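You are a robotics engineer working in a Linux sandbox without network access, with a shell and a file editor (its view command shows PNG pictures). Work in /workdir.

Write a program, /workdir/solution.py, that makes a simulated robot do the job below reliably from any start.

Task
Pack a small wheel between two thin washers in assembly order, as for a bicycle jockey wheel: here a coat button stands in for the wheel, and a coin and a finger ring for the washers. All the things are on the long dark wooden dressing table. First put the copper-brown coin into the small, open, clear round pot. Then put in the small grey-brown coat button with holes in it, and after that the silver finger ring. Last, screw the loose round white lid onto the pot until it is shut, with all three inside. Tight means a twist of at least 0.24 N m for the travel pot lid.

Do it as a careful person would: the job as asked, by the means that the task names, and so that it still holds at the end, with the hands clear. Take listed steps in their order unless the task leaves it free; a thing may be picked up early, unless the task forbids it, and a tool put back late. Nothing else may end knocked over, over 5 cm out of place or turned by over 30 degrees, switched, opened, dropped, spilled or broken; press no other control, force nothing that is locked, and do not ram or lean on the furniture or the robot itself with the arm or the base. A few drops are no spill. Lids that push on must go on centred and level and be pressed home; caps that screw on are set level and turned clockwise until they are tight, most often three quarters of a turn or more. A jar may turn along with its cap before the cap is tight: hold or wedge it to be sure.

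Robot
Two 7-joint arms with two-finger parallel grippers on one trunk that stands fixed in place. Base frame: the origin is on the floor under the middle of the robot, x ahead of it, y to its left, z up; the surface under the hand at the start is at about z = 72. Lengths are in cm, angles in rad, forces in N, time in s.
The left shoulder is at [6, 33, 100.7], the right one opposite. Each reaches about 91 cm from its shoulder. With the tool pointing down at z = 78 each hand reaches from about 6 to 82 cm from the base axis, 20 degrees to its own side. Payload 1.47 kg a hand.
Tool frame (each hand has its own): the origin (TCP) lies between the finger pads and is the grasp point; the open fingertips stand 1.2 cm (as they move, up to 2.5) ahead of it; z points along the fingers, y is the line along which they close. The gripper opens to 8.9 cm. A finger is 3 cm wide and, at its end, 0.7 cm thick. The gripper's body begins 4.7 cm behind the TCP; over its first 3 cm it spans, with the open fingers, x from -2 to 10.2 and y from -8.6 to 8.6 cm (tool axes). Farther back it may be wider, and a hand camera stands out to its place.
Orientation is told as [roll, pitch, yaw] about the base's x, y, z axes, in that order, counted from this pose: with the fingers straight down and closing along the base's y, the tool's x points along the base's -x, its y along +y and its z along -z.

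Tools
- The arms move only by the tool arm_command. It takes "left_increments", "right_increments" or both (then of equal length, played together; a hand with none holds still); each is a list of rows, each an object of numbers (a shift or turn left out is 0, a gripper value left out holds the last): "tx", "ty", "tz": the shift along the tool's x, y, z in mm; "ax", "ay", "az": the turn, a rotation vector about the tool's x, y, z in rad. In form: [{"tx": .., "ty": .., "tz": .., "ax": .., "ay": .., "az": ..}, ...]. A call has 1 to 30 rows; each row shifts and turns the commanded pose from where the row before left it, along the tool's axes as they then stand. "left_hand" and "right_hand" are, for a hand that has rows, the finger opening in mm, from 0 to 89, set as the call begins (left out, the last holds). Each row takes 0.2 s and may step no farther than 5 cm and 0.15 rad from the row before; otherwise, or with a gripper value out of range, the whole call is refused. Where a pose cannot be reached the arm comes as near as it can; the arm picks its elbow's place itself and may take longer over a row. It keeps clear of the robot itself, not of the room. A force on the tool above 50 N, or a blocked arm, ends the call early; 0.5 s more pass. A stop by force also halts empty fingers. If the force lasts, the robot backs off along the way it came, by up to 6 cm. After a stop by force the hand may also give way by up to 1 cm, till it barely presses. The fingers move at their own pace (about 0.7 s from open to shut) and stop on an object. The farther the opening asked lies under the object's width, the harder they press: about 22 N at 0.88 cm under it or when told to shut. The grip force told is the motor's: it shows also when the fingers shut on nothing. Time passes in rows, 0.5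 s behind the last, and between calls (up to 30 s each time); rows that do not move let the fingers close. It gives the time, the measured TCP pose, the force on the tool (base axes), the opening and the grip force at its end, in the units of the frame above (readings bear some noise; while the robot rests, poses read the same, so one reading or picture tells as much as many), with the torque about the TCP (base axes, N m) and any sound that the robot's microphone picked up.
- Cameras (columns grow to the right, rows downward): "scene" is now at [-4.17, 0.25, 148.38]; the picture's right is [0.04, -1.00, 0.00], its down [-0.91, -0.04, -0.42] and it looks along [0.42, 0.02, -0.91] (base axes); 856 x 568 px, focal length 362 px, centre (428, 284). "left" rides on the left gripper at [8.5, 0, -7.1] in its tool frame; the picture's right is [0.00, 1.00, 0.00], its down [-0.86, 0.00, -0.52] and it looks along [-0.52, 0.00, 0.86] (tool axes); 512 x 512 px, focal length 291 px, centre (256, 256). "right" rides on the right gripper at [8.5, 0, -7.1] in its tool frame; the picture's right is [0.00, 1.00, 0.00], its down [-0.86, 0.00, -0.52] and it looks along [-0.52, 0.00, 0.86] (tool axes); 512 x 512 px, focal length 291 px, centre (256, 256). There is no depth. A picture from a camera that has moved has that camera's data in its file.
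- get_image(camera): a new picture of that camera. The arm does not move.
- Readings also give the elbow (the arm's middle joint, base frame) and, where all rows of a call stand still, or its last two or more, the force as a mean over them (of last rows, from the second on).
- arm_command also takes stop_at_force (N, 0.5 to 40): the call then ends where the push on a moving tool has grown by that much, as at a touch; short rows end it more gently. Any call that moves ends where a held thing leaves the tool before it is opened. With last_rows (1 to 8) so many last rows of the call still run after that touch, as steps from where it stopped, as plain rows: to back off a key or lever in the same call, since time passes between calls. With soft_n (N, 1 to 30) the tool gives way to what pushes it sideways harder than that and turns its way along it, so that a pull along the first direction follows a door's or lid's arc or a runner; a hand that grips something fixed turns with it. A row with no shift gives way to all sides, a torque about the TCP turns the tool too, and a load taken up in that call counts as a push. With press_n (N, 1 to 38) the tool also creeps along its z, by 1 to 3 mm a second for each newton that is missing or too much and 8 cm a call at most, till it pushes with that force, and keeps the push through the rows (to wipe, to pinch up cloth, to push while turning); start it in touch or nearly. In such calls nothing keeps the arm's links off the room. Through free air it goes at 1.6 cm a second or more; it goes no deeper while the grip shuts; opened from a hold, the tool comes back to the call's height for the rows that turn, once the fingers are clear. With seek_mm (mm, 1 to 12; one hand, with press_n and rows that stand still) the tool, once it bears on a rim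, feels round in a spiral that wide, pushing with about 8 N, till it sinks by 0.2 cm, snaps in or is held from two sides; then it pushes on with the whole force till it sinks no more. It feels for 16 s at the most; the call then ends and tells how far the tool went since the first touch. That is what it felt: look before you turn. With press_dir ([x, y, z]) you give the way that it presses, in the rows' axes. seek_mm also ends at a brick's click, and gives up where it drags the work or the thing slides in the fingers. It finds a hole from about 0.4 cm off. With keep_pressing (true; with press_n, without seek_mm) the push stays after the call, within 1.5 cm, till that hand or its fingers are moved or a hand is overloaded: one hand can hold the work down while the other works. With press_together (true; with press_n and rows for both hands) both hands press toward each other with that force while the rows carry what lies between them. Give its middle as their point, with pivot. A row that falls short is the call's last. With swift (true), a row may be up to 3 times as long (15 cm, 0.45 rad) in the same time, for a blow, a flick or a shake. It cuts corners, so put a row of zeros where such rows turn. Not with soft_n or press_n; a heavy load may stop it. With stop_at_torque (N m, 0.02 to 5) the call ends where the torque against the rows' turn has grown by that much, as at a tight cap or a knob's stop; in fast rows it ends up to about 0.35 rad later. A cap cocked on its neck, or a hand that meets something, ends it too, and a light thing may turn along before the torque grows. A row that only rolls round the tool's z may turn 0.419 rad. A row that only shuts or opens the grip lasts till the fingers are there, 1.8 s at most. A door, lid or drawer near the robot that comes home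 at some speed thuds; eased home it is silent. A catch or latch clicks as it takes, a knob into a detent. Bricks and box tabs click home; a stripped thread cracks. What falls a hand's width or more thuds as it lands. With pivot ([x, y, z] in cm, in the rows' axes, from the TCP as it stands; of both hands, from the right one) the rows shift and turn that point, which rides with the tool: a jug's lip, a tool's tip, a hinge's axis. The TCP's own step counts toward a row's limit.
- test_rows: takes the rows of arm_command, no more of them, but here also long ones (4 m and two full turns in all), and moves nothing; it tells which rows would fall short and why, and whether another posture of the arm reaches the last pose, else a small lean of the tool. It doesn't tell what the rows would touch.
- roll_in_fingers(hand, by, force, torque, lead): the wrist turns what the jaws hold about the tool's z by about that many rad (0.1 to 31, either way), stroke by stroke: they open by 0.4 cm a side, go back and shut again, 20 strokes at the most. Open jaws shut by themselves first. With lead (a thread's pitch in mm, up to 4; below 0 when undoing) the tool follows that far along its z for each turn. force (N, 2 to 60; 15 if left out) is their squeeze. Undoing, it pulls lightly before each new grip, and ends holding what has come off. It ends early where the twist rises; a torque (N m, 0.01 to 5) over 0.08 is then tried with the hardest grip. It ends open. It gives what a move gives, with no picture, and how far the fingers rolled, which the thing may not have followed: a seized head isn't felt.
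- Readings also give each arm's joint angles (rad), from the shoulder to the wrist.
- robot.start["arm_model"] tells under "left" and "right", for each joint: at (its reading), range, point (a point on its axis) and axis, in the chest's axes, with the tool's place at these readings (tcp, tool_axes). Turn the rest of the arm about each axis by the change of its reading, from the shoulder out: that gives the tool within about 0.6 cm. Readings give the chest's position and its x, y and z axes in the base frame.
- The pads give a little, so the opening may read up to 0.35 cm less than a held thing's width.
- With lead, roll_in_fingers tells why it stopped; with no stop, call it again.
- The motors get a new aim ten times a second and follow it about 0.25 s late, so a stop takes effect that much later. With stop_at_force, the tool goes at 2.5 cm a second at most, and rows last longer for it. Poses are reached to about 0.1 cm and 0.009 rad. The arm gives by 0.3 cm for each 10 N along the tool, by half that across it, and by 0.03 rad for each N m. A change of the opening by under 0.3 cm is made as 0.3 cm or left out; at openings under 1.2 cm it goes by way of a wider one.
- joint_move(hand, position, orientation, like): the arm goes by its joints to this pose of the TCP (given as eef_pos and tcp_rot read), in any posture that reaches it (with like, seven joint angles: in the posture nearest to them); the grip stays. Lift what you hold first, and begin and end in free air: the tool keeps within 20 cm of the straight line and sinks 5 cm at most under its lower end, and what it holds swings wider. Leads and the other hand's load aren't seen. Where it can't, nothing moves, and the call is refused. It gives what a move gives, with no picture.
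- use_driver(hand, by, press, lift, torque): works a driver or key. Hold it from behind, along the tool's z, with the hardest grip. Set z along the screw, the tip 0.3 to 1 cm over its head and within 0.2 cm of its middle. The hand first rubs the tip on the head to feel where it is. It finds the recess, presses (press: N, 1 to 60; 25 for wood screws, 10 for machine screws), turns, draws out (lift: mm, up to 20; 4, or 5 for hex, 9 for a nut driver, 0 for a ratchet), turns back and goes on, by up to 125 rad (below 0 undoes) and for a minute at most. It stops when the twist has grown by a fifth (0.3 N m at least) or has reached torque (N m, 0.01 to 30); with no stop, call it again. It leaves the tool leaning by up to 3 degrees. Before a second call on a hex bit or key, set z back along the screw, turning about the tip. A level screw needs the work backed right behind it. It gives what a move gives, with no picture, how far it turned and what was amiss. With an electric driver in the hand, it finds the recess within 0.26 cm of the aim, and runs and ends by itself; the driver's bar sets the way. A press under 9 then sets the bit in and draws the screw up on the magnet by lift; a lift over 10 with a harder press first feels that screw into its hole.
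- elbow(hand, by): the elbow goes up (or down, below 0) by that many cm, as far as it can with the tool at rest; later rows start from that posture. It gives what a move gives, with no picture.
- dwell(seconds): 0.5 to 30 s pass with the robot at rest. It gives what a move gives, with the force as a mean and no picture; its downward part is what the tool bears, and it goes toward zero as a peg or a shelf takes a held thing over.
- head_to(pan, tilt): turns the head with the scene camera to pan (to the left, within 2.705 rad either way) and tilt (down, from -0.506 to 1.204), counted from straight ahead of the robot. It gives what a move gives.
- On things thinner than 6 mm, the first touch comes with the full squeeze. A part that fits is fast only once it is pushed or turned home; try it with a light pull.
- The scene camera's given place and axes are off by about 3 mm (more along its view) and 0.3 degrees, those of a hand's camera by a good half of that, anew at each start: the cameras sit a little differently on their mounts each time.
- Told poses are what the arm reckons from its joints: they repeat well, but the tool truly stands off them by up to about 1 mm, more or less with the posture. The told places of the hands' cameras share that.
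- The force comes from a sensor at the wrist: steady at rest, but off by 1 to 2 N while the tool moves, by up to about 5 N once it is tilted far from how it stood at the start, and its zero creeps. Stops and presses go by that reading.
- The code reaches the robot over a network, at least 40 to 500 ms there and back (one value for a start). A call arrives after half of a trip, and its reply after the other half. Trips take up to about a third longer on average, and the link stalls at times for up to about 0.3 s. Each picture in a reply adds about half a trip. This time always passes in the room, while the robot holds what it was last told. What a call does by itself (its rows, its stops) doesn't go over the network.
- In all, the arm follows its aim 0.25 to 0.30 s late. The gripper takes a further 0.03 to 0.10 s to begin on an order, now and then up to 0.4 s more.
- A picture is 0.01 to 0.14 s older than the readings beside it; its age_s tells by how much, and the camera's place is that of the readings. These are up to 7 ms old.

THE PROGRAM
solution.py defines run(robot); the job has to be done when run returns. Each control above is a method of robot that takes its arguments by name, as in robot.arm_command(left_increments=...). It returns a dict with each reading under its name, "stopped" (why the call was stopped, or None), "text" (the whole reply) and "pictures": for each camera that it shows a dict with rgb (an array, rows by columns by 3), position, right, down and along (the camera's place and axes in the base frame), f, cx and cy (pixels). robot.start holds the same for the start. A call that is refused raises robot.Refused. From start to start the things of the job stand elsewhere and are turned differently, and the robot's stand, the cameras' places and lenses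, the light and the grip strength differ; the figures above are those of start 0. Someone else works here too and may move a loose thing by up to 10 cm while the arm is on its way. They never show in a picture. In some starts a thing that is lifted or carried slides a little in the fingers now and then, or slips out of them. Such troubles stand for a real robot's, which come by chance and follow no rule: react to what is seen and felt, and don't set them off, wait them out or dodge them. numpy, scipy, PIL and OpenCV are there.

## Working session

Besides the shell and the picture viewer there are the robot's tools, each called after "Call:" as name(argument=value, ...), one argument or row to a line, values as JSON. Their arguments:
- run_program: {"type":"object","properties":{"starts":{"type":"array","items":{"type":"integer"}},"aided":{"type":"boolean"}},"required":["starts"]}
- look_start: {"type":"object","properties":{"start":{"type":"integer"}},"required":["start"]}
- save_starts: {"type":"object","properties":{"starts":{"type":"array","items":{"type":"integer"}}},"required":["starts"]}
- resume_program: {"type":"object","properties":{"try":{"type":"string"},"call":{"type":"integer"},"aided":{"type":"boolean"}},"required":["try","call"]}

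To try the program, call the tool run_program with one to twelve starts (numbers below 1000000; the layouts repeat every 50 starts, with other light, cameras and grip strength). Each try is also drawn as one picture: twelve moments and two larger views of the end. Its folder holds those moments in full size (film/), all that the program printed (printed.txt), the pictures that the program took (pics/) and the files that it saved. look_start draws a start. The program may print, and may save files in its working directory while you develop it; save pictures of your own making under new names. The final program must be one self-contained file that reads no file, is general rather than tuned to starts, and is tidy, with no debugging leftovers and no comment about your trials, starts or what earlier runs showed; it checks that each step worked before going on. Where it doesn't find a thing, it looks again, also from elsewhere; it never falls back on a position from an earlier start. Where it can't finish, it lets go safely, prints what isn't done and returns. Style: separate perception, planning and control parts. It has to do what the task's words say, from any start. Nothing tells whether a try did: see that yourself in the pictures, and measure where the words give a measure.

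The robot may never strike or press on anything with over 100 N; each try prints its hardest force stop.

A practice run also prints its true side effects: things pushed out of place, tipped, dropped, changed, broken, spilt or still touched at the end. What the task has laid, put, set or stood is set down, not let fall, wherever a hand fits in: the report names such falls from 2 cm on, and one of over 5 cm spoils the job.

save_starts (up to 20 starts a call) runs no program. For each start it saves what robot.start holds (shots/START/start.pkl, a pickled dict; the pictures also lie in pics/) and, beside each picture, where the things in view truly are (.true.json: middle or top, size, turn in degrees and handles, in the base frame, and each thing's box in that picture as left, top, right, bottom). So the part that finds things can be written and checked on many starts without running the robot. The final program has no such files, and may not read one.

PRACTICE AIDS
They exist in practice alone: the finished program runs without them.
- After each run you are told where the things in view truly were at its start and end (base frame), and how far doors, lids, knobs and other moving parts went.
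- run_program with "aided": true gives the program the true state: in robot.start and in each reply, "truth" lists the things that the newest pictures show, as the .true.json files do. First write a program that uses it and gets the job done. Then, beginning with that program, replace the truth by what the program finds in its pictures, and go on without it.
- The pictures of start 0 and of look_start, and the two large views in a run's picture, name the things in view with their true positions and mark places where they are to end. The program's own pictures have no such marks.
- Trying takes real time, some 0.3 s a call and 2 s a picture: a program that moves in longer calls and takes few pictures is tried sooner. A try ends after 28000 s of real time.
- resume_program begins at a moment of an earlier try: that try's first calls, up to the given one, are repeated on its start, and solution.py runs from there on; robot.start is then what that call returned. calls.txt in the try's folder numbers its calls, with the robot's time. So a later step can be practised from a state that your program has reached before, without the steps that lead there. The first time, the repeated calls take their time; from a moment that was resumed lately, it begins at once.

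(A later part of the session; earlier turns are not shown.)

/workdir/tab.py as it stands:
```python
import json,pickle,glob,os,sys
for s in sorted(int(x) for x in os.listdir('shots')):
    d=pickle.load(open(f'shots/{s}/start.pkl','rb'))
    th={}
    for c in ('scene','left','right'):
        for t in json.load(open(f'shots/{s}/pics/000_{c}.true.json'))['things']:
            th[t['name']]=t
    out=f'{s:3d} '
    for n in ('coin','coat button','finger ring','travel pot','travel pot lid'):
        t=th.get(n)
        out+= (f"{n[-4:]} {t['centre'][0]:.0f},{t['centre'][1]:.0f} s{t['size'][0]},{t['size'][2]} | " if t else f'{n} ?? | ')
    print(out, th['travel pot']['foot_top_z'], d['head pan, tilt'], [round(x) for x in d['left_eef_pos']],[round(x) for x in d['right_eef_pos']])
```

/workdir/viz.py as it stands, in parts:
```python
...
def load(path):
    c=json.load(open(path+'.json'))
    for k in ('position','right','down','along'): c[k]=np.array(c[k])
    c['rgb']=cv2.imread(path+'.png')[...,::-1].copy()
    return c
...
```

View /tmp/m.png

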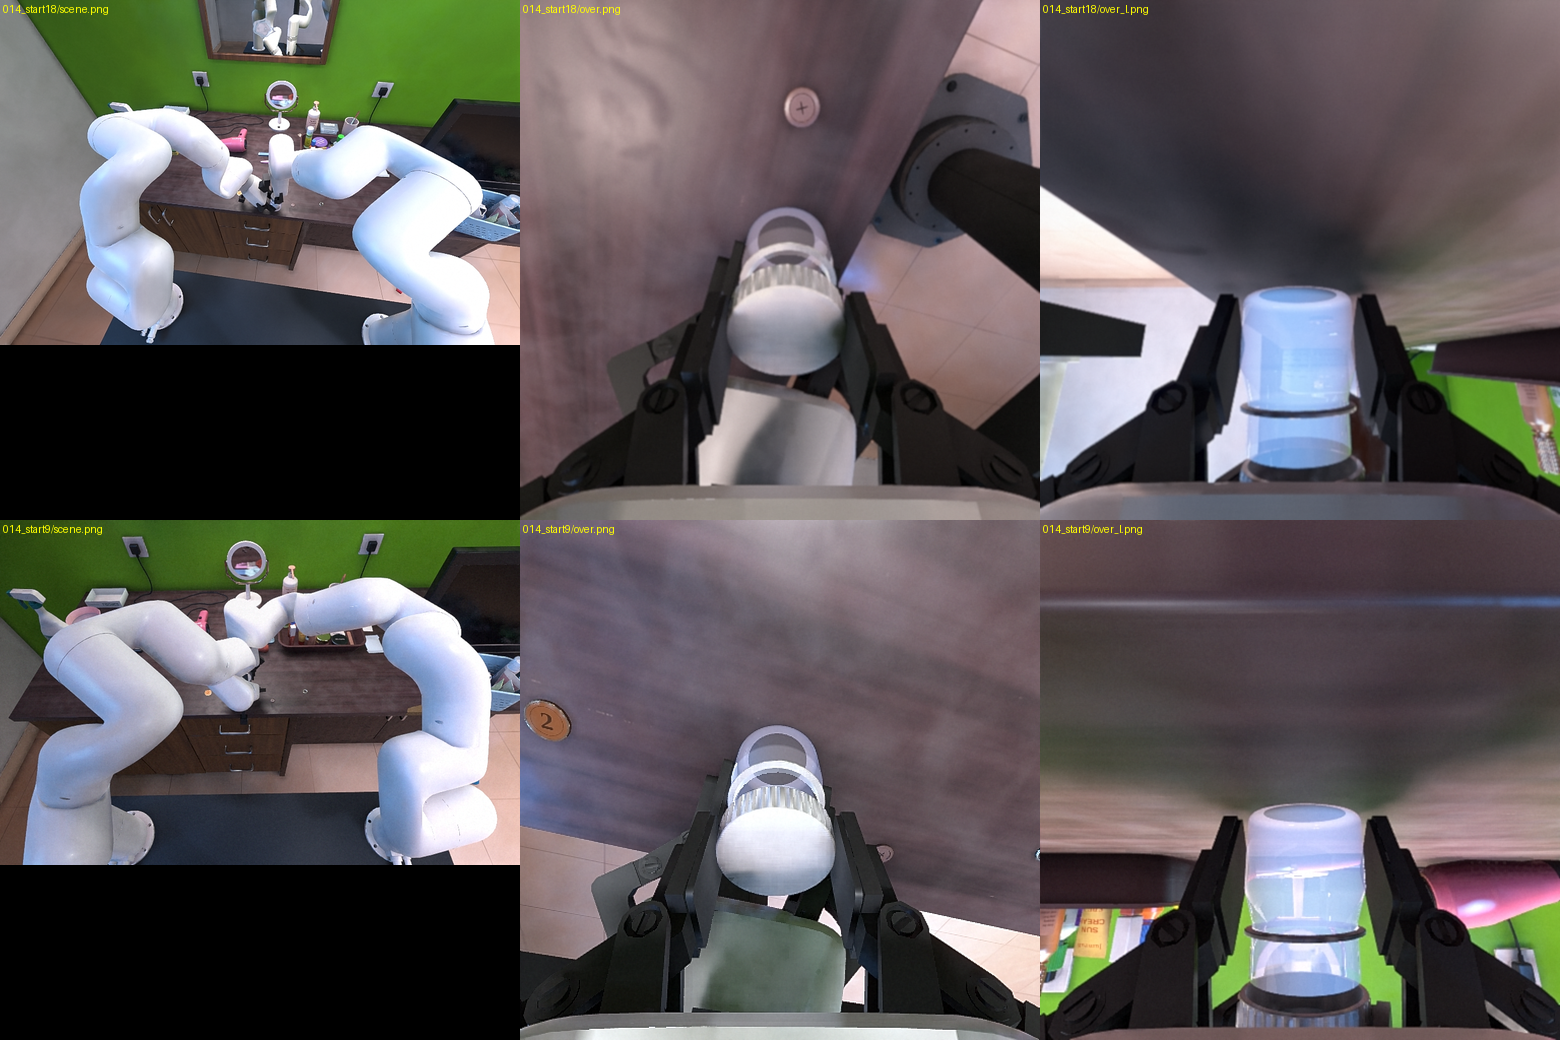

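```bash
cd /workdir; ls; cat dev/base.py; cat dev/e10.py; cat viz.py; nproc; free -g
```

```text
dev
mos.py
pics
runs
shots
solution.py
start0
tab.py
viz.py
import numpy as np, cv2, pickle, time
from scipy.spatial.transform import Rotation as Rot
R0 = np.diag([-1., 1., -1.])
def rpy2R(rpy): return Rot.from_euler('xyz', rpy).as_matrix() @ R0
def R2rpy(R): return Rot.from_matrix(R @ R0).as_euler('xyz')
def down(yaw=0., pitch=0.): return Rot.from_euler('z', yaw).as_matrix() @ Rot.from_euler('y', pitch).as_matrix() @ R0
class Bot:
    def __init__(s, robot):
        s.r = robot; s.last = dict(robot.start); s.n = 0; s.truth = {}
        s.take(robot.start)
    def take(s, rep):
        s.last.update(rep)
        for t in rep.get('truth', []) or []:
            s.truth[t['name']] = t
        return rep
    def pose(s, h): return np.array(s.last[h + '_eef_pos'], float), rpy2R(s.last[h + '_tcp_rot'])
    def rows(s, h, p, R, step=4.0, astep=0.14):
        p0, Ra = s.pose(h)
        if R is None: R = Ra
        rv = Rot.from_matrix(Ra.T @ R).as_rotvec()
        d = np.array(p, float) - p0
        n = max(1, int(np.ceil(np.linalg.norm(d) / step)), int(np.ceil(np.linalg.norm(rv) / astep)))
        out = []
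        for i in range(n):
            Ri = Ra @ Rot.from_rotvec(rv * i / n).as_matrix()
            t = Ri.T @ d / n * 10; a = rv / n
            out.append(dict(tx=t[0], ty=t[1], tz=t[2], ax=a[0], ay=a[1], az=a[2]))
        return [{k: float(v) for k, v in r.items()} for r in out]
    def cmd(s, h, rows, gap=None, **kw):
        if gap is not None: kw[h + '_hand'] = float(gap * 10)
        kw[h + '_increments'] = rows
        return s.take(s.r.arm_command(**kw))
    def move(s, h, p, R=None, gap=None, step=4.0, astep=0.14, **kw):
        rows = s.rows(h, p, R, step, astep)
        while rows:
            rep = s.cmd(h, rows[:30], gap, **kw); rows = rows[30:]
            if rep['stopped']: break
        return rep
    def grip(s, h, gap, n=1): return s.cmd(h, [{}] * n, gap)
    def pic(s, cam, name=None):
        rep = s.take(s.r.get_image(camera=cam)); p = rep['pictures'][cam]
        if name: cv2.imwrite(name + '.png', p['rgb'][..., ::-1])
        return p
    def show(s, h, tag=''):
        L = s.last
        print(tag, 't', L['time'], h, L[h + '_eef_pos'], L[h + '_tcp_rot'], 'F', L[h + '_contact_force'], 'M', L[h + '_moment'], 'gap', L[h + '_finger_gap'], L[h + '_grasp_force'], 'stop', L['stopped'])
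def run(robot):
    b = Bot(robot); L = b.last; h = 'right'
    pot = np.array(b.truth['travel pot']['centre']); lid = np.array(b.truth['travel pot lid']['centre'])
    hy = 0.0 if pot[1] > 2 else -np.pi / 2
    def settle(h, p, R):
        for i in range(3):
            if np.linalg.norm(b.pose(h)[0] - p) < 0.08: break
            b.move(h, p, R)
    def tr():
        a, c = b.truth['travel pot'], b.truth['travel pot lid']
        return f"pot {a['centre']} {a['yaw']} {a['tilt']} lid {c['centre']} {c['yaw']} {c['tilt']}"
    def show(tag, h='right'): print(tag, L[h + '_eef_pos'], L[h + '_tcp_rot'], 'F', L[h + '_contact_force'], 'M', L[h + '_moment'][2], L['left_moment'][2], L[h + '_finger_gap'], tr(), L['stopped'])
    # holder
    p = 0.7; RH = down(hy, -p); fw = np.array([np.cos(hy), np.sin(hy), 0])
    U = np.array([pot[0], pot[1], 72.3 + 3 * np.sin(p)]) + fw * 0.5
    H = U - RH @ [-1.5, 0, 2.3]
    b.move('left', [40, 20, 100], down(0))
    if hy:
        for y in (2, 4, 4.71): b.move('left', [45, 15, 100], down(y))
    b.move('left', H - fw * 6 + [0, 0, 10], RH, gap=6.5); show('pre', 'left')
    b.move('left', H - fw * 6 + [0, 0, 0.5], RH); b.pic('left', 'hold_pre'); b.move('left', H, RH); settle('left', H, RH); show('at', 'left')
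    b.grip('left', 0); show('held', 'left'); print(L['left_joint angles'], L['left_elbow'], L["left joints allow a turn about the tool's z of"])
    b.pic('left', 'hold')
    face = -np.pi + hy
    p = np.array([lid[0], lid[1], 72.45 + 2.33])
    b.move(h, [45, -22, 100], down(-1.5), gap=6); b.move(h, [50, -18, 95], down(-3))
    R = down(face + 0.3)
    b.move(h, p + [0, 0, 10], R); b.move(h, p, R); settle(h, p, R); show('at lid')
    b.grip(h, 0); show('grip')
    b.move(h, p + [0, 0, 8], R, step=2)
    pot = np.array(b.truth['travel pot']['centre'])
    q = np.array([pot[0], pot[1], 78.6 + 0.45 + 2.33])
    b.move(h, q + [0, 0, 1], R, step=2); show('near'); b.move(h, q, R); settle(h, q, R); b.pic(h, 'over'); b.pic('left', 'over_l'); show('over')
    b.move(h, q - [0, 0, 2.5], R, step=0.1, stop_at_force=4); show('touch'); b.pic('scene', 'scene')
    for s in (1, -1):
        print(robot.test_rows(right_increments=[{'az': s * 0.1}] * 25)['text'][:600])
    b.cmd(h, [{}] * 3, press_n=8); show('press')
    for k in range(9):
        b.cmd(h, [{'az': 0.1}] * 7, press_n=6, stop_at_torque=0.4); show(f'turn {k}')
        if L['stopped']: break
        b.grip(h, 5.25); b.cmd(h, [{'az': -0.1}] * 7); show('back'); b.grip(h, 0)
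    b.take(robot.dwell(seconds=0.5)); show('dwell')
    b.pic('left', 'end')
    b.grip(h, 5.3); b.move(h, q + [0, 0, 8], None); b.grip('left', 6.5); b.move('left', H - fw * 6 + [0, 0, 3], RH); show('end')
import json, numpy as np, cv2
def load(path):
    c=json.load(open(path+'.json'))
    for k in ('position','right','down','along'): c[k]=np.array(c[k])
    c['rgb']=cv2.imread(path+'.png')[...,::-1].copy()
    return c
def proj(c,P):
    d=np.asarray(P,float)-c['position']; z=d@c['along']
    return np.stack([c['cx']+c['f']*(d@c['right'])/z, c['cy']+c['f']*(d@c['down'])/z],-1)
def circ(x,y,z,r,n=90):
    a=np.linspace(0,2*np.pi,n); return np.stack([x+r*np.cos(a),y+r*np.sin(a),np.full(n,z)],-1)
def zoom(c,box,k,curves=(),gain=1):
    x0,y0,x1,y1=box
    im=cv2.resize(c['rgb'][y0:y1,x0:x1],None,fx=k,fy=k,interpolation=cv2.INTER_CUBIC)
    im=np.clip(im*float(gain),0,255).astype(np.uint8)
    for P,col in curves:
        uv=(proj(c,P)-[x0,y0])*k
        for u,v in uv: cv2.circle(im,(int(u),int(v)),1,col,-1)
    return im
def save(name,*ims):
    h=max(i.shape[0] for i in ims)
    cv2.imwrite(name,np.hstack([np.pad(i,((0,h-i.shape[0]),(0,0),(0,0))) for i in ims])[...,::-1])
2
               total        used        free      shared  buff/cache   available
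Mem:               3           0           3           0           0           3
Swap:              0           0           0
```

```bash
cd /workdir; python3 tab.py | head -60; ls runs; ls shots/0 shots/0/pics; cat shots/0/pics/000_left.true.json | head -c 2500; cat shots/0/pics/000_left.json
```

```text
  0 coin 47,18 s2.4,0.2 | tton 49,-7 s1.8,0.4 | ring 48,-19 s1.6,0.2 |  pot 40,-5 s4.9,6.2 |  lid 55,-8 s4.7,1.5 |  [72.0, 78.2] [0.042, 1.14] [44, 15, 106] [39, -25, 110]
  1 coin 57,18 s2.4,0.2 | tton 60,-6 s1.8,0.4 | ring 57,-16 s1.6,0.2 |  pot 62,0 s4.9,6.2 |  lid 65,-8 s4.7,1.5 |  [72.0, 78.2] [0.298, 0.852] [38, 11, 108] [41, -21, 107]
  2 coin 51,12 s2.4,0.2 | tton 52,-8 s1.8,0.4 | ring 52,-22 s1.6,0.2 |  pot 55,6 s4.9,6.2 |  lid 60,-13 s4.7,1.5 |  [72.0, 78.2] [0.194, 1.011] [44, 15, 107] [44, -16, 107]
  3 coin 51,19 s2.4,0.2 | tton 54,-5 s1.8,0.4 | ring 52,-17 s1.6,0.2 |  pot 65,10 s4.9,6.2 |  lid 60,-8 s4.7,1.5 |  [72.0, 78.2] [-0.253, 0.997] [43, 18, 106] [43, -17, 107]
  4 coin 50,21 s2.4,0.2 | tton 54,-1 s1.8,0.4 | ring 50,-11 s1.6,0.2 |  pot 60,10 s4.9,6.2 |  lid 60,-3 s4.7,1.5 |  [72.0, 78.2] [0.449, 0.97] [41, 21, 108] [38, -9, 108]
  5 coin 52,13 s2.4,0.2 | tton 52,-12 s1.8,0.4 | ring 52,-21 s1.6,0.2 |  pot 48,0 s4.9,6.2 |  lid 60,-13 s4.7,1.5 |  [72.0, 78.2] [0.208, 1.066] [43, 16, 107] [40, -23, 109]
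  6 coin 51,17 s2.4,0.2 | tton 52,-7 s1.8,0.4 | ring 53,-19 s1.6,0.2 |  pot 53,0 s4.9,6.2 |  lid 60,-8 s4.7,1.5 |  [72.0, 78.2] [-0.264, 0.909] [43, 16, 101] [43, -16, 105]
  7 coin 54,20 s2.4,0.2 | tton 50,-6 s1.8,0.4 | ring 52,-17 s1.6,0.2 |  pot 54,28 s4.9,6.2 |  lid 60,-8 s4.7,1.5 |  [72.0, 78.2] [0.182, 0.871] [46, 27, 99] [38, -10, 107]
  8 coin 52,12 s2.4,0.2 | tton 52,-12 s1.8,0.4 | ring 53,-20 s1.6,0.2 |  pot 45,-11 s4.9,6.2 |  lid 60,-13 s4.7,1.5 |  [72.0, 78.2] [0.047, 0.81] [50, 9, 106] [39, -24, 105]
  9 coin 52,18 s2.4,0.2 | tton 48,-5 s1.8,0.4 | ring 52,-17 s1.6,0.2 |  pot 53,5 s4.9,6.2 |  lid 60,-8 s4.7,1.5 |  [72.0, 78.2] [-0.014, 0.953] [47, 25, 101] [42, -20, 101]
 10 coin 47,12 s2.4,0.2 | tton 50,-9 s1.8,0.4 | ring 48,-24 s1.6,0.2 |  pot 44,-12 s4.9,6.2 |  lid 55,-13 s4.7,1.5 |  [72.0, 78.2] [-0.099, 0.801] [39, 4, 109] [42, -35, 105]
 11 coin 46,19 s2.4,0.2 | tton 45,-4 s1.8,0.4 | ring 46,-19 s1.6,0.2 |  pot 60,11 s4.9,6.2 |  lid 55,-8 s4.7,1.5 |  [72.0, 78.2] [0.173, 1.068] [46, 23, 103] [49, -22, 100]
 12 coin 56,21 s2.4,0.2 | tton 59,1 s1.8,0.4 | ring 57,-12 s1.6,0.2 |  pot 66,12 s4.9,6.2 |  lid 65,-3 s4.7,1.5 |  [72.0, 78.2] [0.429, 1.016] [42, 19, 104] [44, -15, 99]
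 13 coin 58,20 s2.4,0.2 | tton 57,-4 s1.8,0.4 | ring 57,-18 s1.6,0.2 |  pot 67,13 s4.9,6.2 |  lid 65,-8 s4.7,1.5 |  [72.0, 78.2] [0.099, 0.984] [41, 22, 108] [42, -19, 102]
 14 coin 49,19 s2.4,0.2 | tton 48,-3 s1.8,0.4 | ring 47,-17 s1.6,0.2 |  pot 57,12 s4.9,6.2 |  lid 55,-8 s4.7,1.5 |  [72.0, 78.2] [0.077, 1.096] [40, 23, 108] [45, -11, 105]
 15 coin 51,11 s2.4,0.2 | tton 54,-10 s1.8,0.4 | ring 52,-22 s1.6,0.2 |  pot 51,20 s4.9,6.2 |  lid 60,-13 s4.7,1.5 |  [72.0, 78.2] [-0.002, 0.969] [36, 16, 110] [42, -19, 101]
 16 coin 52,24 s2.4,0.2 | tton 53,1 s1.8,0.4 | ring 52,-13 s1.6,0.2 |  pot 56,32 s4.9,6.2 |  lid 60,-3 s4.7,1.5 |  [72.0, 78.2] [0.297, 0.915] [47, 34, 106] [45, -10, 104]
 17 coin 47,14 s2.4,0.2 | tton 47,-8 s1.8,0.4 | ring 46,-23 s1.6,0.2 |  pot 45,-18 s4.9,6.2 |  lid 55,-13 s4.7,1.5 |  [72.0, 78.2] [0.131, 0.965] [46, 6, 101] [41, -33, 110]
 18 coin 52,18 s2.4,0.2 | tton 49,-6 s1.8,0.4 | ring 51,-18 s1.6,0.2 |  pot 47,1 s4.9,6.2 |  lid 60,-8 s4.7,1.5 |  [72.0, 78.2] [0.129, 0.85] [43, 17, 105] [41, -21, 103]
 19 coin 52,18 s2.4,0.2 | tton 53,-4 s1.8,0.4 | ring 52,-17 s1.6,0.2 |  pot 48,-11 s4.9,6.2 |  lid 60,-8 s4.7,1.5 |  [72.0, 78.2] [0.169, 0.768] [38, 8, 110] [42, -19, 108]
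 20 coin 52,13 s2.4,0.2 | tton 49,-12 s1.8,0.4 | ring 50,-22 s1.6,0.2 |  pot 52,21 s4.9,6.2 |  lid 60,-13 s4.7,1.5 |  [72.0, 78.2] [-0.168, 0.768] [41, 22, 107] [37, -14, 110]
 21 coin 59,25 s2.4,0.2 | tton 58,-1 s1.8,0.4 | ring 59,-14 s1.6,0.2 |  pot 70,27 s4.9,6.2 |  lid 65,-3 s4.7,1.5 |  [72.0, 78.2] [0.229, 1.014] [45, 28, 103] [44, -13, 105]
 22 coin 52,13 s2.4,0.2 | tton 50,-10 s1.8,0.4 | ring 54,-21 s1.6,0.2 |  pot 63,15 s4.9,6.2 |  lid 60,-13 s4.7,1.5 |  [72.0, 78.2] [0.168, 0.778] [35, 17, 110] [42, -19, 105]
 23 coin 49,13 s2.4,0.2 | tton 48,-9 s1.8,0.4 | ring 49,-20 s1.6,0.2 |  pot 57,10 s4.9,6.2 |  lid 55,-13 s4.7,1.5 |  [72.0, 78.2] [-0.03, 0.901] [44, 14, 101] [41, -21, 105]
 24 coin 54,13 s2.4,0.2 | tton 52,-11 s1.8,0.4 | ring 53,-20 s1.6,0.2 |  pot 48,4 s4.9,6.2 |  lid 60,-13 s4.7,1.5 |  [72.0, 78.2] [-0.173, 1.122] [44, 14, 100] [42, -20, 107]
 25 coin 47,18 s2.4,0.2 | tton 49,-5 s1.8,0.4 | ring 47,-17 s1.6,0.2 |  pot 47,13 s4.9,6.2 |  lid 55,-8 s4.7,1.5 |  [72.0, 78.2] [-0.258, 0.974] [41, 21, 108] [38, -8, 108]
 26 coin 50,18 s2.4,0.2 | tton 53,-6 s1.8,0.4 | ring 52,-17 s1.6,0.2 |  pot 57,1 s4.9,6.2 |  lid 60,-8 s4.7,1.5 |  [72.0, 78.2] [0.288, 0.836] [43, 18, 105] [43, -18, 107]
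 27 coin 47,18 s2.4,0.2 | tton 47,-5 s1.8,0.4 | ring 47,-17 s1.6,0.2 |  pot 53,25 s4.9,6.2 |  lid 55,-8 s4.7,1.5 |  [72.0, 78.2] [0.422, 0.874] [39, 26, 108] [46, -9, 104]
 28 coin 56,24 s2.4,0.2 | tton 58,-2 s1.8,0.4 | ring 57,-12 s1.6,0.2 |  pot 68,24 s4.9,6.2 |  lid 65,-3 s4.7,1.5 |  [72.0, 78.2] [0.129, 0.997] [39, 26, 110] [45, -10, 103]
 29 coin 57,18 s2.4,0.2 | tton 54,-3 s1.8,0.4 | ring 58,-18 s1.6,0.2 |  pot 57,-12 s4.9,6.2 | travel pot lid ?? |  [72.0, 78.2] [-0.133, 0.911] [38, 11, 107] [35, -18, 110]
 30 coin 52,23 s2.4,0.2 | tton 50,1 s1.8,0.4 | ring 51,-12 s1.6,0.2 |  pot 63,17 s4.9,6.2 |  lid 60,-3 s4.7,1.5 |  [72.0, 78.2] [0.021, 1.061] [44, 28, 102] [44, -14, 103]
 31 coin 54,15 s2.4,0.2 | tton 50,-8 s1.8,0.4 | ring 54,-20 s1.6,0.2 |  pot 57,21 s4.9,6.2 |  lid 60,-13 s4.7,1.5 |  [72.0, 78.2] [-0.337, 0.77] [39, 25, 108] [43, -18, 103]
 32 coin 57,21 s2.4,0.2 | tton 55,0 s1.8,0.4 | ring 57,-14 s1.6,0.2 |  pot 66,23 s4.9,6.2 |  lid 65,-3 s4.7,1.5 |  [72.0, 78.2] [-0.028, 0.901] [42, 33, 106] [39, -6, 108]
 33 coin 52,13 s2.4,0.2 | tton 55,-8 s1.8,0.4 | ring 53,-20 s1.6,0.2 |  pot 66,15 s4.9,6.2 |  lid 60,-13 s4.7,1.5 |  [72.0, 78.2] [0.117, 0.976] [41, 21, 108] [42, -19, 106]
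 34 coin 54,20 s2.4,0.2 | tton 52,-4 s1.8,0.4 | ring 52,-17 s1.6,0.2 |  pot 59,26 s4.9,6.2 |  lid 60,-8 s4.7,1.5 |  [72.0, 78.2] [0.344, 1.014] [46, 27, 100] [46, -6, 104]
 35 coin 57,24 s2.4,0.2 | tton 54,-1 s1.8,0.4 | ring 56,-13 s1.6,0.2 |  pot 73,23 s4.9,6.2 |  lid 65,-3 s4.7,1.5 |  [72.0, 78.2] [-0.154, 0.836] [47, 26, 100] [38, -11, 109]
 36 coin 58,20 s2.4,0.2 | tton 57,-4 s1.8,0.4 | ring 57,-17 s1.6,0.2 |  pot 70,10 s4.9,6.2 |  lid 65,-8 s4.7,1.5 |  [72.0, 78.2] [0.323, 0.668] [40, 24, 106] [37, -13, 108]
 37 coin 52,23 s2.4,0.2 | tton 53,-1 s1.8,0.4 | ring 51,-14 s1.6,0.2 |  pot 46,16 s4.9,6.2 |  lid 60,-3 s4.7,1.5 |  [72.0, 78.2] [0.368, 1.065] [42, 28, 104] [46, -7, 102]
 38 coin 52,24 s2.4,0.2 | tton 54,0 s1.8,0.4 | ring 51,-14 s1.6,0.2 |  pot 46,11 s4.9,6.2 |  lid 60,-3 s4.7,1.5 |  [72.0, 78.2] [-0.152, 1.107] [46, 27, 102] [43, -16, 107]
 39 coin 56,20 s2.4,0.2 | tton 58,-4 s1.8,0.4 | ring 56,-16 s1.6,0.2 |  pot 51,-10 s4.9,6.2 |  lid 65,-8 s4.7,1.5 |  [72.0, 78.2] [-0.202, 0.922] [44, 13, 106] [41, -27, 105]
003_start0
004_start9
005_start9
006_start9
007_start9
008_start9
009_start18
010_start14
010_start3
011_start14
011_start3
012_start18
012_start9
013_start18
013_start9
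014_start18
014_start9
shots/0:
pics
start.pkl

shots/0/pics:
000_left.json
000_left.png
000_left.true.json
000_right.json
000_right.png
000_right.true.json
000_scene.json
000_scene.png
000_scene.true.json
{"time_s": 0.0, "things": [{"name": "coin", "centre": [47.0, 18.0, 72.1], "size": [2.4, 2.4, 0.2], "yaw": -90.0, "tilt": 0, "foot_top_z": [72.0, 72.2], "box": [266, 169, 284, 187]}, {"name": "travel pot", "centre": [40.4, -5.1, 75.1], "size": [4.9, 4.9, 6.2], "yaw": -92.0, "tilt": 0, "foot_top_z": [72.0, 78.2], "box": [53, 106, 117, 154]}, {"name": "coat button", "centre": [49.0, -6.9, 72.2], "size": [1.8, 1.8, 0.4], "yaw": 59.0, "tilt": 0, "foot_top_z": [72.0, 72.3], "box": [95, 185, 109, 197]}, {"name": "finger ring", "centre": [48.2, -18.9, 72.1], "size": [1.6, 1.6, 0.2], "yaw": 26.0, "tilt": 0, "foot_top_z": [72.0, 72.2], "box": [11, 180, 23, 191]}, {"name": "toner cap", "centre": [68.8, -21.6, 84.4], "size": [2.0, 2.0, 3.2], "yaw": -40.0, "tilt": 0, "foot_top_z": [82.8, 86.0], "box": [0, 340, 14, 362]}, {"name": "travel pot lid", "centre": [55.0, -8.0, 72.7], "size": [4.7, 4.7, 1.5], "yaw": -90.0, "tilt": 0, "foot_top_z": [72.0, 73.5], "box": [85, 215, 121, 246]}, {"name": "powder brush", "centre": [67.3, 3.3, 73.2], "size": [3.7, 3.7, 15.5], "yaw": -32.0, "tilt": 85, "foot_top_z": [70.4, 76.1], "box": [139, 287, 231, 309]}, {"name": "toner bottle", "centre": [68.8, -21.6, 79.0], "size": [2.8, 2.8, 13.3], "yaw": -40.0, "tilt": 0, "foot_top_z": [72.4, 85.7], "box": [1, 301, 57, 346]}, {"name": "coral lip tint cap", "centre": [70.0, -13.7, 80.4], "size": [1.8, 1.8, 4.2], "yaw": -78.0, "tilt": 0, "foot_top_z": [78.3, 82.5], "box": [56, 324, 86, 352]}]}{"position": [35.18, 15.49, 112.87], "right": [-0.0008, 1.0, -0.0006], "down": [0.8567, 0.001, 0.5157], "along": [0.5157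, -0.0001, -0.8567], "f": 290.7, "cx": 256.0, "cy": 256.0, "age_s": 0.015}
```

View /workdir/start0/pics/000_scene.png

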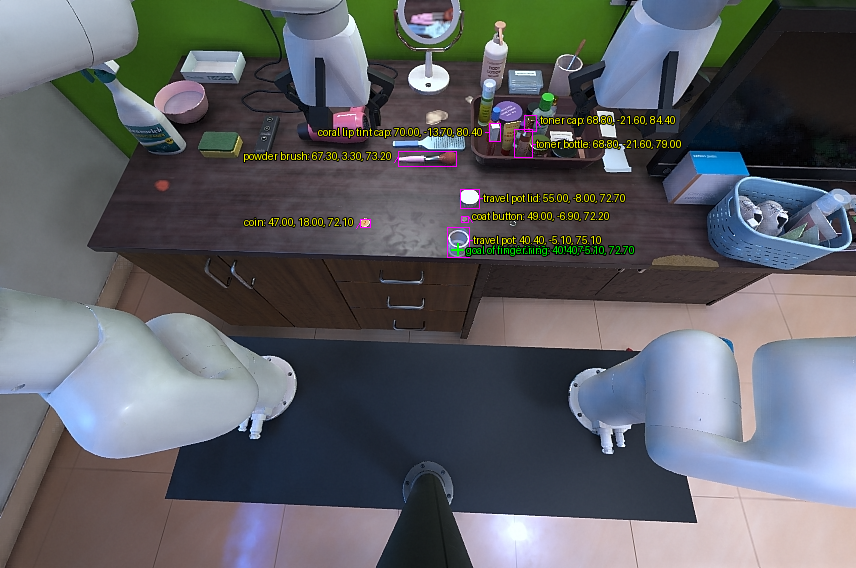

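```bash
cd /workdir; python3 -c "
import pickle,numpy as np
s=pickle.load(open('shots/0/start.pkl','rb'))
print([k for k in s])
import pprint
pprint.pprint(s['arm_model'],width=170)
print(s['text'][:1500])
"; tail -50 runs/014_start9/printed.txt | cut -c1-330; ls runs/014_start9 runs/014_start9/pics
```

```text
['stopped', 'text', 'time', 'left_eef_pos', 'left_tcp_rot', 'left_contact_force', 'left_moment', 'left_finger_gap', 'left_grasp_force', 'left_joint angles', 'left_elbow', 'right_eef_pos', 'right_tcp_rot', 'right_contact_force', 'right_moment', 'right_finger_gap', 'right_grasp_force', 'right_joint angles', 'right_elbow', 'chest position', 'chest axes', 'head pan, tilt', 'pictures', 'arm_model']
{'left': {'at': [0.70145, -0.22323, -0.23579, 2.00783, -0.05236, 1.35141, -2.65779],
          'axis': [[0.0, 0.0, -1.0],
                   [0.6454, 0.7639, 0.0],
                   [0.1691, -0.1429, -0.9752],
                   [0.4536, 0.8897, -0.0517],
                   [-0.8644, 0.4533, 0.2177],
                   [0.4643, 0.8857, -0.0007],
                   [0.0004, 0.0006, 1.0]],
          'point': [[6.0, 33.0, 0.0], [6.0, 33.0, 0.0], [1.04, 37.19, 28.57], [5.64, 34.91, 29.7], [36.93, 18.97, 29.8], [36.93, 18.97, 29.8], [43.65, 15.43, 20.1]],
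          'range': [[-3.05433, 3.05433], [-2.02458, 2.05949], [-3.05433, 3.05433], [-0.05236, 3.15905], [-3.05433, 3.05433], [-1.65806, 3.10669], [-3.05433, 3.05433]],
          'slides': [False, False, False, False, False, False, False],
          'tcp': [43.65, 15.42, 5.12],
          'tool_axes': [[-1.0, -0.0009, 0.0004], [-0.0009, 1.0, -0.0006], [-0.0004, -0.0006, -1.0]]},
 'right': {'at': [1.33413, -0.69412, -0.721, 2.05792, -0.4379, 1.6345, -2.43037],
           'axis': [[0.0, 0.0, 1.0],
                    [-0.9721, 0.2345, 0.0],
                    [-0.15, -0.6219, 0.7686],
                    [-0.6112, 0.6694, 0.4223],
                    [0.757, 0.6502, 0.0648],
                    [-0.6516, 0.7586, -0.0008],
                    [0.0015, 0.0001, -1.0]],
           'point': [[6.0, -33.0, 0.0],
                     [6.0, -33.0, 0.0],
                     [1.6, -51.22, 22.52],
                     [5.68, -49.09, 25.04],
                     [33.4, -29.6, 34.27],
                     [33.4, -29.6, 34.27],
                     [39.18, -24.65, 24.58]],
           'range': [[-3.05433, 3.05433], [-2.02458, 2.05949], [-3.05433, 3.05433], [-0.05236, 3.15905], [-3.05433, 3.05433], [-1.65806, 3.10669], [-3.05433, 3.05433]],
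           'slides': [False, False, False, False, False, False, False],
           'tcp': [39.2, -24.65, 9.6],
           'tool_axes': [[-1.0, 0.0015, -0.0015], [0.0015, 1.0, 0.0001], [0.0015, 0.0001, -1.0]]}}
time: 0.0
left_eef_pos: [43.66, 15.42, 105.81]
left_tcp_rot: [0.0, 0.0, 0.0]
left_contact_force: [0.0, 0.0, 0.0]
left_moment: [0.0, 0.0, 0.0]
left_finger_gap: 8.88
left_grasp_force: 0.1
left_joint angles: [0.702, -0.223, -0.236, 2.007, -0.052, 1.351, -2.658]
left_elbow: [5.59, 34.91, 130.4]
right_eef_pos: [39.21, -24.62, 110.28]
right_tcp_rot: [0.0, -0.002, -0.002]
right_contact_force: [0.0, 0.0, 0.0]
right_moment: [0.0, 0.0, 0.0]
right_finger_gap: 8.88
right_grasp_force: 0.2
right_joint angles: [1.333, -0.695, -0.721, 2.058, -0.438, 1.634, -2.431]
right_elbow: [5.68, -49.1, 125.69]
chest position: [-0.01, 0.0, 100.69]
chest axes: [[1.0, -0.0002, 0.0], [0.0002, 1.0, 0.0], [0.0, 0.0, 1.0]]
head pan, tilt: [0.042, 1.14]
pre [45.28, 4.56, 85.04] [0.004, -0.695, 0.0] F [-0.6, 0.2, 0.6] M -0.04 -0.04 6.48 pot [53.4, 4.6, 75.1] 143.0 0 lid [60.0, -8.0, 72.7] -90.0 0 None
at [51.25, 4.55, 75.05] [-0.003, -0.695, 0.003] F [-0.7, 0.0, 1.5] M -0.01 -0.01 6.48 pot [53.4, 4.6, 75.1] 143.0 0 lid [60.0, -8.0, 72.7] -90.0 0 None
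held [51.27, 4.56, 75.12] [-0.004, -0.696, 0.004] F [-0.3, -0.1, 0.7] M 0.0 0.0 4.85 pot [53.4, 4.6, 75.1] 143.0 0 lid [60.0, -8.0, 72.7] -90.0 0 None
[1.208, 0.599, -0.658, 2.131, -1.874, 0.098, -0.55] [16.1, 15.5, 122.59] [3.84, -3.84]
at lid [60.0, -7.97, 74.75] [0.0, 0.004, -2.843] F [0.4, -0.1, 0.2] M 0.01 -0.06 6.0 pot [53.4, 4.6, 75.1] 143.0 0 lid [60.0, -8.0, 72.7] -90.0 0 None
grip [60.05, -7.92, 74.79] [0.007, 0.002, -2.845] F [0.1, -0.1, 2.6] M -0.01 -0.03 4.67 pot [53.4, 4.6, 75.1] 143.0 0 lid [60.0, -7.9, 72.8] -90.0 0 None
near [53.38, 4.56, 82.39] [-0.005, -0.002, -2.836] F [0.4, -0.4, -0.1] M 0.01 -0.07 4.67 pot [53.4, 4.6, 75.1] 143.0 0 lid [53.3, 4.6, 80.3] -90.0 1 None
over [53.38, 4.53, 81.4] [-0.002, 0.004, -2.845] F [0.4, -0.2, -0.4] M 0.0 -0.05 4.67 pot [53.4, 4.6, 75.1] 143.0 0 lid [53.3, 4.5, 79.4] -90.0 1 None
touch [53.39, 4.62, 80.16] [0.002, 0.002, -2.836] F [0.4, 0.1, 0.2] M 0.0 -0.05 4.67 pot [53.4, 4.6, 75.1] 142.0 0 lid [53.4, 4.6, 78.1] -90.0 0 stopped in row 17 (right hand): the force on the tool changed by as much as was asked; the commanded pose now lies on the row's line, as far along as the tool got
right hand would fall short: row 25 (row 25: the arm would meet the other arm; short by 0.0 cm and 0.07 rad; another posture of the arm reaches the last pose)
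every row is in reach
press [53.42, 4.66, 80.15] [0.003, 0.003, -2.836] F [-3.2, -2.5, 9.9] M 0.01 -0.03 4.67 pot [53.4, 4.6, 75.1] 142.0 0 lid [53.4, 4.6, 78.1] -90.0 0 None
turn 0 [53.41, 4.58, 80.11] [0.0, 0.002, 2.744] F [-0.4, -1.7, 4.8] M 0.05 -0.04 4.67 pot [53.4, 4.6, 75.1] 142.0 0 lid [53.4, 4.6, 78.1] -130.0 0 None
back [53.33, 4.54, 79.79] [-0.002, 0.002, -2.834] F [0.6, -0.3, -0.1] M 0.01 -0.07 5.29 pot [53.4, 4.6, 75.1] 142.0 0 lid [53.4, 4.6, 78.1] -130.0 0 None
turn 1 [53.39, 4.63, 79.75] [-0.002, 0.003, 2.749] F [-0.8, -0.2, 4.1] M 0.04 -0.05 4.67 pot [53.4, 4.6, 75.1] 141.0 0 lid [53.4, 4.6, 78.0] -170.0 0 None
back [53.55, 4.62, 79.5] [0.0, 0.005, -2.84] F [3.2, 0.6, 0.0] M -0.1 0.04 5.2 pot [53.2, 4.5, 75.1] 142.0 0 lid [53.2, 4.5, 78.0] -170.0 0 None
turn 2 [53.61, 4.48, 79.53] [-0.004, 0.005, 2.753] F [2.4, -2.9, 5.6] M 0.05 -0.05 4.67 pot [53.3, 4.7, 75.1] 141.0 0 lid [53.3, 4.7, 78.0] 152.0 0 None
back [53.59, 4.57, 79.31] [-0.004, 0.005, -2.841] F [2.3, 1.3, 2.0] M -0.1 0.02 5.32 pot [53.2, 4.5, 75.1] 140.0 0 lid [53.2, 4.5, 78.0] 150.0 0 None
turn 3 [53.65, 4.47, 79.32] [-0.003, 0.004, 2.749] F [1.9, -1.0, 5.7] M 0.05 -0.1 4.67 pot [53.3, 4.6, 75.1] 139.0 0 lid [53.3, 4.6, 77.9] 111.0 0 None
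back [53.61, 4.6, 79.18] [-0.004, 0.003, -2.845] F [4.9, 2.3, 2.6] M -0.18 0.07 5.32 pot [53.3, 4.5, 75.1] 139.0 0 lid [53.3, 4.5, 77.9] 114.0 0 None
turn 4 [53.65, 4.5, 79.24] [-0.004, 0.006, 2.745] F [4.1, -0.4, 4.5] M 0.05 -0.12 4.67 pot [53.3, 4.7, 75.1] 138.0 0 lid [53.3, 4.7, 77.9] 74.0 0 None
back [53.64, 4.71, 79.04] [-0.002, 0.004, -2.845] F [5.6, 3.3, 2.0] M -0.22 0.1 5.32 pot [53.2, 4.4, 75.1] 138.0 1 lid [53.3, 4.5, 77.9] 76.0 1 None
turn 5 [53.71, 4.47, 79.07] [-0.005, 0.005, 2.745] F [4.7, -1.6, 5.7] M 0.07 -0.06 4.67 pot [53.3, 4.7, 75.1] 137.0 0 lid [53.3, 4.7, 77.9] 37.0 1 None
back [53.62, 4.7, 78.98] [-0.004, 0.003, -2.843] F [5.3, 3.3, 2.8] M -0.22 0.09 5.32 pot [53.2, 4.4, 75.1] 137.0 1 lid [53.2, 4.4, 77.9] 39.0 1 None
turn 6 [53.72, 4.52, 79.0] [-0.007, 0.002, 2.85] F [2.1, 1.7, -0.5] M -0.27 0.19 4.64 pot [53.2, 4.7, 75.1] 137.0 1 lid [53.2, 4.7, 77.8] 7.0 1 stopped in row 7 (right hand): the torque grew by the amount asked; the commanded pose is now the measured one
dwell [53.71, 4.51, 79.0] [-0.007, 0.0, 2.85] F [0.8, 1.5, -0.5] M -0.29 0.2 4.64 pot [53.2, 4.7, 75.1] 136.0 1 lid [53.2, 4.7, 77.8] 7.0 1 None
end [53.42, 4.56, 89.42] [-0.007, 0.0, 2.857] F [0.4, 0.2, -0.3] M 0.0 0.0 5.32 pot [53.2, 4.6, 75.1] 136.0 0 lid [53.2, 4.6, 77.8] 7.0 0 None
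runs/014_start9:
calls.txt
end.png
film
film.png
hold.png
hold_pre.png
over.png
over_l.png
pics
printed.txt
scene.png
solution.py

runs/014_start9/pics:
000_left.json
000_left.png
000_right.json
000_right.png
000_scene.json
000_scene.png
005_left.json
005_left.png
008_left.json
008_left.png
027_right.json
027_right.png
029_left.json
029_left.png
031_scene.json
031_scene.png
070_left.json
070_left.png
```

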